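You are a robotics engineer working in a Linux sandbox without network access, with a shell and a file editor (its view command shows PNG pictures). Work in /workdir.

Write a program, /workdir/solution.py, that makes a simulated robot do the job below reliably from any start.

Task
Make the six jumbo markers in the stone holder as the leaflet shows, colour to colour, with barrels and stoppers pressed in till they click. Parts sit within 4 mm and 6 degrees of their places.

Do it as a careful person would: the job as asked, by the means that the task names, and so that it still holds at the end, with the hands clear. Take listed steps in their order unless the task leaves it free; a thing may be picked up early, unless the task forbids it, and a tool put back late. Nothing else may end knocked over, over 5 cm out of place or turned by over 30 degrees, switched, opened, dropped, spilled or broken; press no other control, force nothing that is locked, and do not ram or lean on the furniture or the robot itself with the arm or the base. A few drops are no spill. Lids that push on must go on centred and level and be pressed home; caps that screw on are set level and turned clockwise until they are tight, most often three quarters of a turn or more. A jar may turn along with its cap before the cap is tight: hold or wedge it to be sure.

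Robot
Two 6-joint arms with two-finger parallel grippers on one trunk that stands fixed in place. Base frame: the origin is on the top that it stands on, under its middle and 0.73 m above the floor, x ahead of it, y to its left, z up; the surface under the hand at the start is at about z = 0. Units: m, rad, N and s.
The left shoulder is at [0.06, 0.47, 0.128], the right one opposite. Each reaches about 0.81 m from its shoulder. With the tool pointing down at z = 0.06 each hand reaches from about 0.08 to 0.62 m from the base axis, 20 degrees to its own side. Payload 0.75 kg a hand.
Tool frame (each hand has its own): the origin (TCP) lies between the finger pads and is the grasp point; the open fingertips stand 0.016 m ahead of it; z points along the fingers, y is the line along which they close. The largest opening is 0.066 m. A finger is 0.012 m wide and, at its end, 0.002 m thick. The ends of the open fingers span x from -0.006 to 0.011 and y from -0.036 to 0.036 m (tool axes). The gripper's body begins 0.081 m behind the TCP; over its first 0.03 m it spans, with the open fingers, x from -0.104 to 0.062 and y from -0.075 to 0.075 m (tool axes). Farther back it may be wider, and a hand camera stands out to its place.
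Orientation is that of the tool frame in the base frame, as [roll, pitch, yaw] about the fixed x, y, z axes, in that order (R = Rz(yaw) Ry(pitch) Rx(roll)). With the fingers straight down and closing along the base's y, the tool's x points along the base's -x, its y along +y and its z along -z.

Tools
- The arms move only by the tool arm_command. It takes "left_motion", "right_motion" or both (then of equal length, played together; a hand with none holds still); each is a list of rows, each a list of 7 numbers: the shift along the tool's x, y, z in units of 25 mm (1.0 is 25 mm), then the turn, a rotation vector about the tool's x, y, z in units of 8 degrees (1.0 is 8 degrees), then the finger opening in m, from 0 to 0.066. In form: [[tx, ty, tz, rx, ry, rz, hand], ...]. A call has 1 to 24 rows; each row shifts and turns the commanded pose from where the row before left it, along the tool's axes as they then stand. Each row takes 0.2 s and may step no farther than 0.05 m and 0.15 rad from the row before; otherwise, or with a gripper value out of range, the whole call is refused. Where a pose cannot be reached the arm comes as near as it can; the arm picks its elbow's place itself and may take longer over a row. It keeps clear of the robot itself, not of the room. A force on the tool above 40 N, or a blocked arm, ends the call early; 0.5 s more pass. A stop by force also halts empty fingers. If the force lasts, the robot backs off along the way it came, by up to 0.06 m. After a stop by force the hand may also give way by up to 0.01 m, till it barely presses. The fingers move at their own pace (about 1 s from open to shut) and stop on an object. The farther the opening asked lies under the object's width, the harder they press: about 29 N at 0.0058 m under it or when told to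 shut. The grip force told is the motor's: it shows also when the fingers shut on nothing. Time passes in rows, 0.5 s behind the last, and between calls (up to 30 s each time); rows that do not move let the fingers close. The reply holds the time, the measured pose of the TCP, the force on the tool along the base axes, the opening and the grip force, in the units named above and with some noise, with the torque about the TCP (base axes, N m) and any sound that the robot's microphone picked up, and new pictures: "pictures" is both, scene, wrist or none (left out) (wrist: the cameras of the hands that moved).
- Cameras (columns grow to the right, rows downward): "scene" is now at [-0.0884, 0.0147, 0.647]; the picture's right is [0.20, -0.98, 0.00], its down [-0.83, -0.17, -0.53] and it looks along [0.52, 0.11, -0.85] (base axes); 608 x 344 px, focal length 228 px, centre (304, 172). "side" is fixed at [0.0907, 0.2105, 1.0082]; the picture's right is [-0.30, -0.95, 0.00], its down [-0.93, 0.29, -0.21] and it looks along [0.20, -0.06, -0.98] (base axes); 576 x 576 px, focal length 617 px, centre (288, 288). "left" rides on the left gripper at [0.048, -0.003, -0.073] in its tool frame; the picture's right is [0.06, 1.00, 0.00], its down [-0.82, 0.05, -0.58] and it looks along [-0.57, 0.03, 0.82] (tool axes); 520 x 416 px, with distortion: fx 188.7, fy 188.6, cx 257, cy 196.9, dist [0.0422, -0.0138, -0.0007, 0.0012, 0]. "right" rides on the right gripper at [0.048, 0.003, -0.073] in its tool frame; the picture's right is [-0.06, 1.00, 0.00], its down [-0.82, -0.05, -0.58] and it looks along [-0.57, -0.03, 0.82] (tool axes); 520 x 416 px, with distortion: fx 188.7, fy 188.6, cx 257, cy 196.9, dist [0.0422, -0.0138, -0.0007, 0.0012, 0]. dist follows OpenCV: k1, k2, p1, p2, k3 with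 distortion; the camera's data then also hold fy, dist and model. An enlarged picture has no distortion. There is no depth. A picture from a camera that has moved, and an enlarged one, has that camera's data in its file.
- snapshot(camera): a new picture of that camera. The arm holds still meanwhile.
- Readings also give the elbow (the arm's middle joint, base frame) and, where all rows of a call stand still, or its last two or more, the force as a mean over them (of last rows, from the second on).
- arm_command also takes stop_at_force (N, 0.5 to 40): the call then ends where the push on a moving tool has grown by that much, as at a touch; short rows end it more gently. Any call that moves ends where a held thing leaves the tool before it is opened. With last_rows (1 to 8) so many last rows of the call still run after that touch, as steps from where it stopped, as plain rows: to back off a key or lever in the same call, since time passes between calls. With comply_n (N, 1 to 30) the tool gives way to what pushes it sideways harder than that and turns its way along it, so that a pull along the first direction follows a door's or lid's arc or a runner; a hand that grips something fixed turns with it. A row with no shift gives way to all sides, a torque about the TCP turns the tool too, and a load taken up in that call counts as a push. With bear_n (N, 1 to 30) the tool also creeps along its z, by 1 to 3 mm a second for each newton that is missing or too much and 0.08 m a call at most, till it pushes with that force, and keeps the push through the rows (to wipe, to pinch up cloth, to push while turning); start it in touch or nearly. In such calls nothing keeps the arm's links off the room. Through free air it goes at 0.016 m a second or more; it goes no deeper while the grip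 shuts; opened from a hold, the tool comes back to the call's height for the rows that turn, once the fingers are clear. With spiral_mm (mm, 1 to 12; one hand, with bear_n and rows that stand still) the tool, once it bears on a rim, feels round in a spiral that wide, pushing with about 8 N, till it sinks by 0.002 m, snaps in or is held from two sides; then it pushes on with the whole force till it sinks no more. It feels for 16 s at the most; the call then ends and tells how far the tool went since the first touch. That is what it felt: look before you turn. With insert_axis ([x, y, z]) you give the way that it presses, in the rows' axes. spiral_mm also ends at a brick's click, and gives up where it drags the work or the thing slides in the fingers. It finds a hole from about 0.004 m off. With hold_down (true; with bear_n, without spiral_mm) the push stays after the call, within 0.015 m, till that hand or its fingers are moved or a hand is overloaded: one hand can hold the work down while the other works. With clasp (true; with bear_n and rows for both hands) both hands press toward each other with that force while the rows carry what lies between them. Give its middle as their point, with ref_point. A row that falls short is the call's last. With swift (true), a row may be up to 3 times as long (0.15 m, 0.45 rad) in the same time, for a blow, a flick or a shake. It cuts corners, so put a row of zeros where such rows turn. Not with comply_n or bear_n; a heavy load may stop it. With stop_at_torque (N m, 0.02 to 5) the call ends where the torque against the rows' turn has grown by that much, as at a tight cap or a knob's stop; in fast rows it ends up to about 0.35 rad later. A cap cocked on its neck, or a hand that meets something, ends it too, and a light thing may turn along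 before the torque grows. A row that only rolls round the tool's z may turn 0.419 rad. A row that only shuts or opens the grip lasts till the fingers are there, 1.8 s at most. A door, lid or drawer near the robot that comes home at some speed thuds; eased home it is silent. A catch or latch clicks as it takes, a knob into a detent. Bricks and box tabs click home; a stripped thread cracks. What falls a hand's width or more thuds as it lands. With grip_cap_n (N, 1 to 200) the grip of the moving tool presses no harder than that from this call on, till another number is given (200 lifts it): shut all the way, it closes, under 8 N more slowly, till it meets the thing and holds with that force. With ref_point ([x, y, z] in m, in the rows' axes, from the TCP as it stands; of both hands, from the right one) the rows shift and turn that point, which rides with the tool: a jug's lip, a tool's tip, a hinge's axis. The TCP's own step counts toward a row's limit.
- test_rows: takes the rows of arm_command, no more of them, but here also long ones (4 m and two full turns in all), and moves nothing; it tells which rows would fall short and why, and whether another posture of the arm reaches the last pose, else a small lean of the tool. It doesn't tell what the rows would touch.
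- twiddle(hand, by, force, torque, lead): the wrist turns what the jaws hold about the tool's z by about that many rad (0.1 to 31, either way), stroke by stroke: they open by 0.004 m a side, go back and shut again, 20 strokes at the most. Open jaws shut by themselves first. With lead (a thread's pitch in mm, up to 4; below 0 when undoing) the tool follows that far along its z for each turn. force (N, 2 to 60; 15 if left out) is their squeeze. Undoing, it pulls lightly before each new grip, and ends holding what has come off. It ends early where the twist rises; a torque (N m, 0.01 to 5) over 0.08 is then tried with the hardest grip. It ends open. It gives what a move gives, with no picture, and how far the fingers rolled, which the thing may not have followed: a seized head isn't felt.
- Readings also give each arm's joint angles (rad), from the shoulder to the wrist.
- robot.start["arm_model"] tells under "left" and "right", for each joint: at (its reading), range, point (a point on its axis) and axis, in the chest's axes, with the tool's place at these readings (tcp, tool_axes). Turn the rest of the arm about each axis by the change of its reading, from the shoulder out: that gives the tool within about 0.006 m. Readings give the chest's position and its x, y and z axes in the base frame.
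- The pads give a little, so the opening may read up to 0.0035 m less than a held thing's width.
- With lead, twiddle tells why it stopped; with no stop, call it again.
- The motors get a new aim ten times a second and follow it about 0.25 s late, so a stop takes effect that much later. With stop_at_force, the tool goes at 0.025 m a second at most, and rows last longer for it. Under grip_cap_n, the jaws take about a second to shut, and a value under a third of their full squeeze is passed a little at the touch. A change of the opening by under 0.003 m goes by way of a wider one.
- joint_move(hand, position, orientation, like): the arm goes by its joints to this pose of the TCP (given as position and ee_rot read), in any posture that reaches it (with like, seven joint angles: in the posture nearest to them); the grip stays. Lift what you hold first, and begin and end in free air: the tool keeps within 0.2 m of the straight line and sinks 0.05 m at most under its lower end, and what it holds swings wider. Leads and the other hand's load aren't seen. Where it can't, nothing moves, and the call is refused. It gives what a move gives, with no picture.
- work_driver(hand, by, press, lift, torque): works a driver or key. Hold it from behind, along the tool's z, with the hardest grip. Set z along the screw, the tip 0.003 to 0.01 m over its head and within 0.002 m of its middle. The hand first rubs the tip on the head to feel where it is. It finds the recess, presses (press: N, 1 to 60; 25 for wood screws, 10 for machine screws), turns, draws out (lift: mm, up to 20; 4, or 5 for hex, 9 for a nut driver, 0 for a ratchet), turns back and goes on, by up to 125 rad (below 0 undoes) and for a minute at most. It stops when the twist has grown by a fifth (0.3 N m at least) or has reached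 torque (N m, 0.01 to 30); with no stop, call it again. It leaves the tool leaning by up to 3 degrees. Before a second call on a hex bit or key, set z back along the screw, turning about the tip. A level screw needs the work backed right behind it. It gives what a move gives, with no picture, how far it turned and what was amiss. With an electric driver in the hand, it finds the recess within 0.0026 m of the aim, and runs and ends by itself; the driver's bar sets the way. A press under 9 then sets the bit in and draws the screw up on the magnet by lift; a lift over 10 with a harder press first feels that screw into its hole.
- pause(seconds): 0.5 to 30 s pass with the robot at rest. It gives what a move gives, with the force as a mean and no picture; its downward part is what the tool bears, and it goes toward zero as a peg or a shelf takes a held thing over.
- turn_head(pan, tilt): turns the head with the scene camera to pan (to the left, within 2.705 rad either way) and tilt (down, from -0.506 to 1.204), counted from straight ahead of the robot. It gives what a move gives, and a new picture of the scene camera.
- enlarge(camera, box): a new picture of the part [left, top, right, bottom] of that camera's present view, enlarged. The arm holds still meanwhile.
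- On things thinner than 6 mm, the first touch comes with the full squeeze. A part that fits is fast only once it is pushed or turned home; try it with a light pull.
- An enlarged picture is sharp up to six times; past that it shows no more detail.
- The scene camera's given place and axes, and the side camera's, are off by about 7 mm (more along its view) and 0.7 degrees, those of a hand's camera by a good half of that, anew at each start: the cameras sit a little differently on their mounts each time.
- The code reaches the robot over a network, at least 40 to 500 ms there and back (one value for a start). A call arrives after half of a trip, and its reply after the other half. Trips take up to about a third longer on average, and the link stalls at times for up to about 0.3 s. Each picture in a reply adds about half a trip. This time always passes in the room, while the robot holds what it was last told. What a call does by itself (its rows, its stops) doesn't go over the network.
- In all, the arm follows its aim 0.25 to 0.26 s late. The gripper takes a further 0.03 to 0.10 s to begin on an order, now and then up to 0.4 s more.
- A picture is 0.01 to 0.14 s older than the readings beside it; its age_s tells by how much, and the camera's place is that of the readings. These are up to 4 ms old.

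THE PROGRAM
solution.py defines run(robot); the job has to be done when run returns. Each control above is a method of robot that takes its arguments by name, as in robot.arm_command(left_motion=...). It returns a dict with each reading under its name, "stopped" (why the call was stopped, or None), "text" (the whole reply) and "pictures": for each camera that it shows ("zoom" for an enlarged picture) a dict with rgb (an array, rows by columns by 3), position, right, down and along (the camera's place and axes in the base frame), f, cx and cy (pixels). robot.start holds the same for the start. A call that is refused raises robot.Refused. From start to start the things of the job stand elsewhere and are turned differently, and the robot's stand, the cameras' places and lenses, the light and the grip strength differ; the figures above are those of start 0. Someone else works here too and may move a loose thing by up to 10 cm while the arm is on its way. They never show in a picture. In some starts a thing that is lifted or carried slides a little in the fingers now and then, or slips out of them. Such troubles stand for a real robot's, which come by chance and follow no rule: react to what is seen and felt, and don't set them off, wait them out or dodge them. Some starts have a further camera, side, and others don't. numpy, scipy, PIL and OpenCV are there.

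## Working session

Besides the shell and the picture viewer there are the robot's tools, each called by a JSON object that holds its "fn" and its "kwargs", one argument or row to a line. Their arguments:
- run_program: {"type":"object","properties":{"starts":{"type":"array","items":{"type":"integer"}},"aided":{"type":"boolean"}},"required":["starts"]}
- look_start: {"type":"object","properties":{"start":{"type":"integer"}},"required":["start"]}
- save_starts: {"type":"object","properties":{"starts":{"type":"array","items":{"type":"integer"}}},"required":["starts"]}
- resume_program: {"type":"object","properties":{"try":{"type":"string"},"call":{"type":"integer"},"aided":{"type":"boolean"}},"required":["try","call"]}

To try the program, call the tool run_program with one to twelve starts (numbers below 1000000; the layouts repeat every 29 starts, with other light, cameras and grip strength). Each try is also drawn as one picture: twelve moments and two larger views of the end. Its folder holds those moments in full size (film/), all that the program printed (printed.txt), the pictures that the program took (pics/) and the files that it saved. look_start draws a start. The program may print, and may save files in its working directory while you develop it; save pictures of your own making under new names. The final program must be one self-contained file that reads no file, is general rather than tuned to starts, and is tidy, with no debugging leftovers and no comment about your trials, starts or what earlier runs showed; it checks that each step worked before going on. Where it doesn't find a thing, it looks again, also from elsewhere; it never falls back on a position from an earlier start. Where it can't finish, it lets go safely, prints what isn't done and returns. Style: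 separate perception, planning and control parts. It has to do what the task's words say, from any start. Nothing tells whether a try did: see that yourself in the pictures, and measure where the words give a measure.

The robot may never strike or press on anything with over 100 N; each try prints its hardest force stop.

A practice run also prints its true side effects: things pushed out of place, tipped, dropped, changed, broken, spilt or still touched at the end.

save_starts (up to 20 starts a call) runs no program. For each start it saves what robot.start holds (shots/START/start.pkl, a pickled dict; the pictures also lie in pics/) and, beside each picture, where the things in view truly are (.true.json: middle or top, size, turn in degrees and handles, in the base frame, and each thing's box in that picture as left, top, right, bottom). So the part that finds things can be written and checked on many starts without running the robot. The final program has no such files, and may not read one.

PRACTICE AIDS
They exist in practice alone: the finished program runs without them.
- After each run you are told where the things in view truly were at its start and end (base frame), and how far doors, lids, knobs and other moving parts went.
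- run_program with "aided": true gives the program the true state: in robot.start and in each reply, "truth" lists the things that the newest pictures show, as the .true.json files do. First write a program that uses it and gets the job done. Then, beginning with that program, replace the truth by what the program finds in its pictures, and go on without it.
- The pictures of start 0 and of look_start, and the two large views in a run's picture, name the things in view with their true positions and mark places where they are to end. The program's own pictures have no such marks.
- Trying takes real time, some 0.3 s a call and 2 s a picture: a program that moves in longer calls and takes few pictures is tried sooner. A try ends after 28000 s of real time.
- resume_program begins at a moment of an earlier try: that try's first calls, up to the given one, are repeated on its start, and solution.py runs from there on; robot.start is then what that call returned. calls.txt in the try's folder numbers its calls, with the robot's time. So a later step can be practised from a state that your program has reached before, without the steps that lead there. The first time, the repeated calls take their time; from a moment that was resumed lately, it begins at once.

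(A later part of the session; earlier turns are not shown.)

View /tmp/ends038.png

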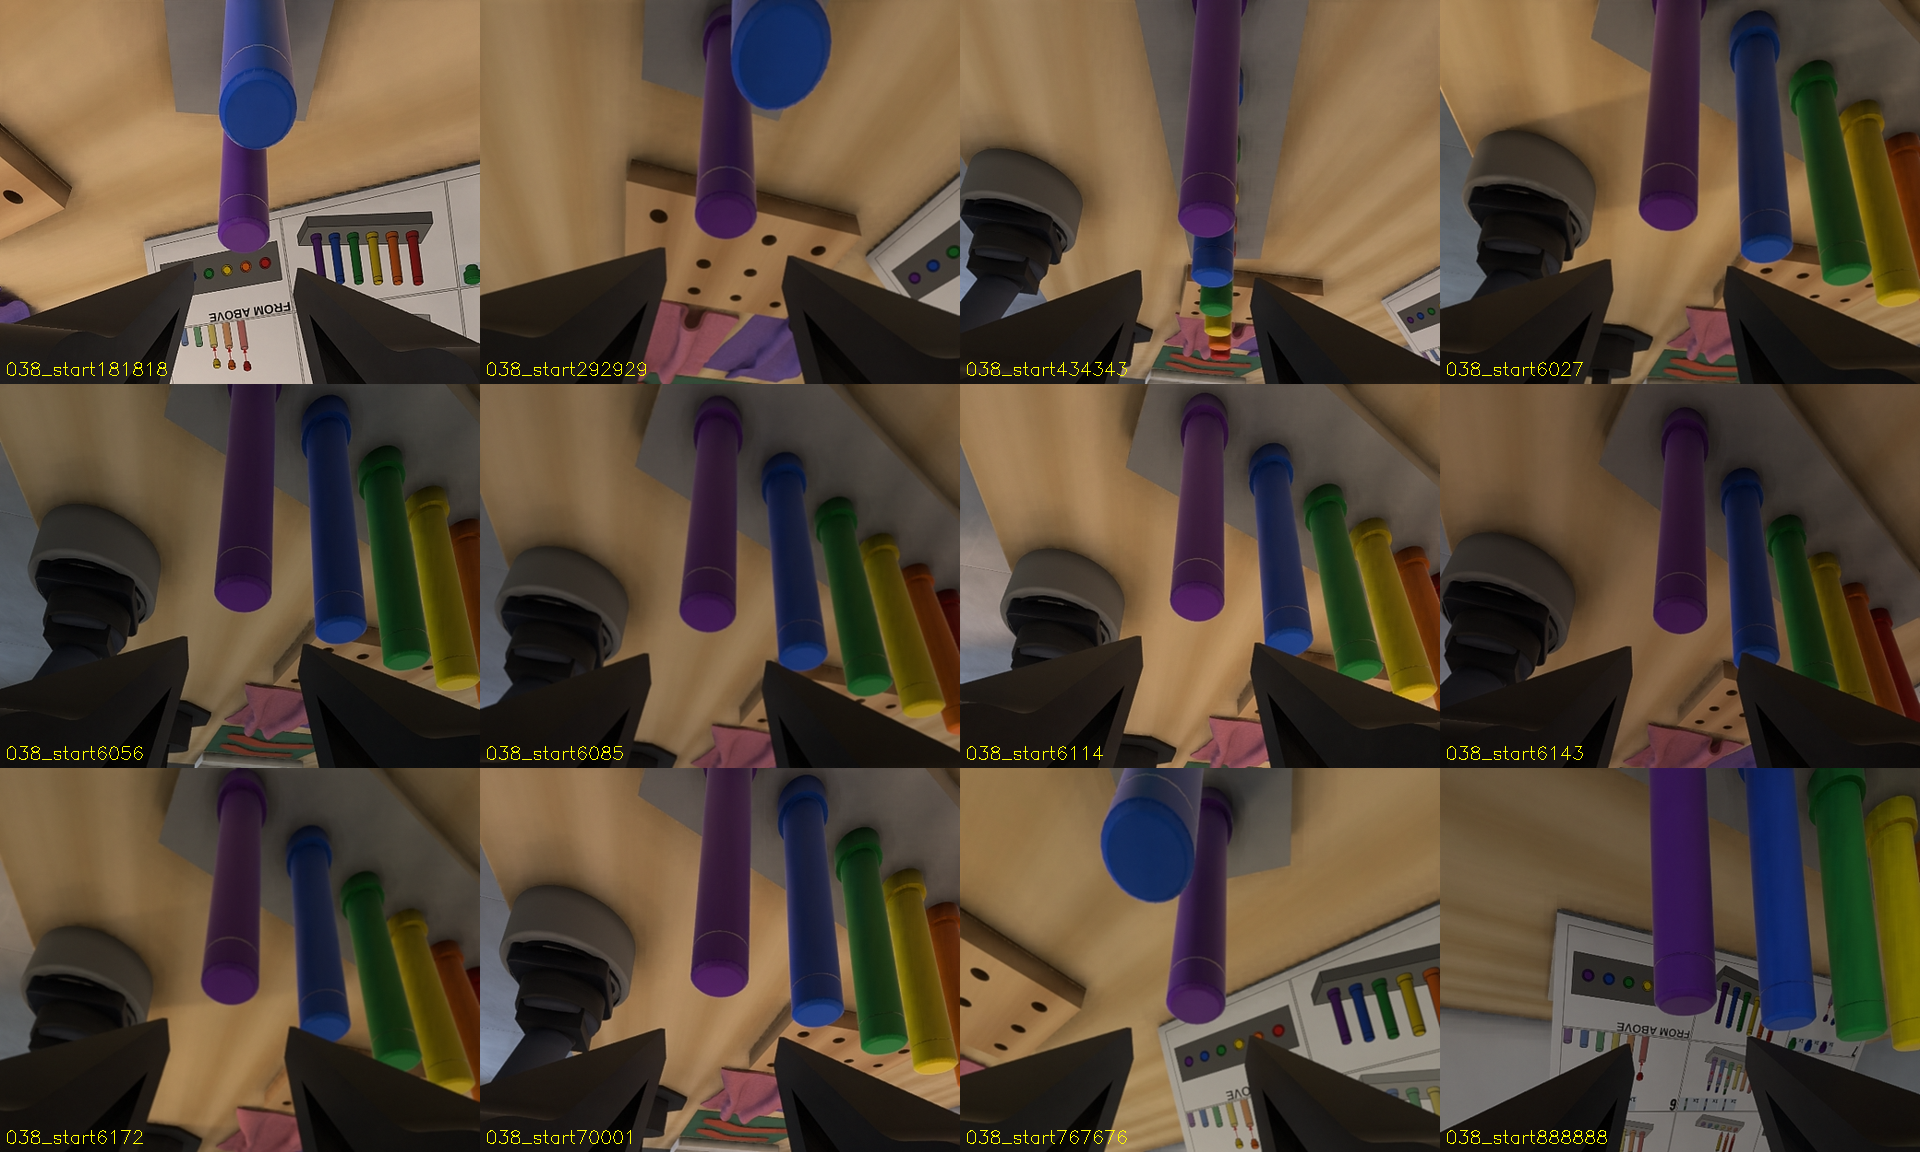

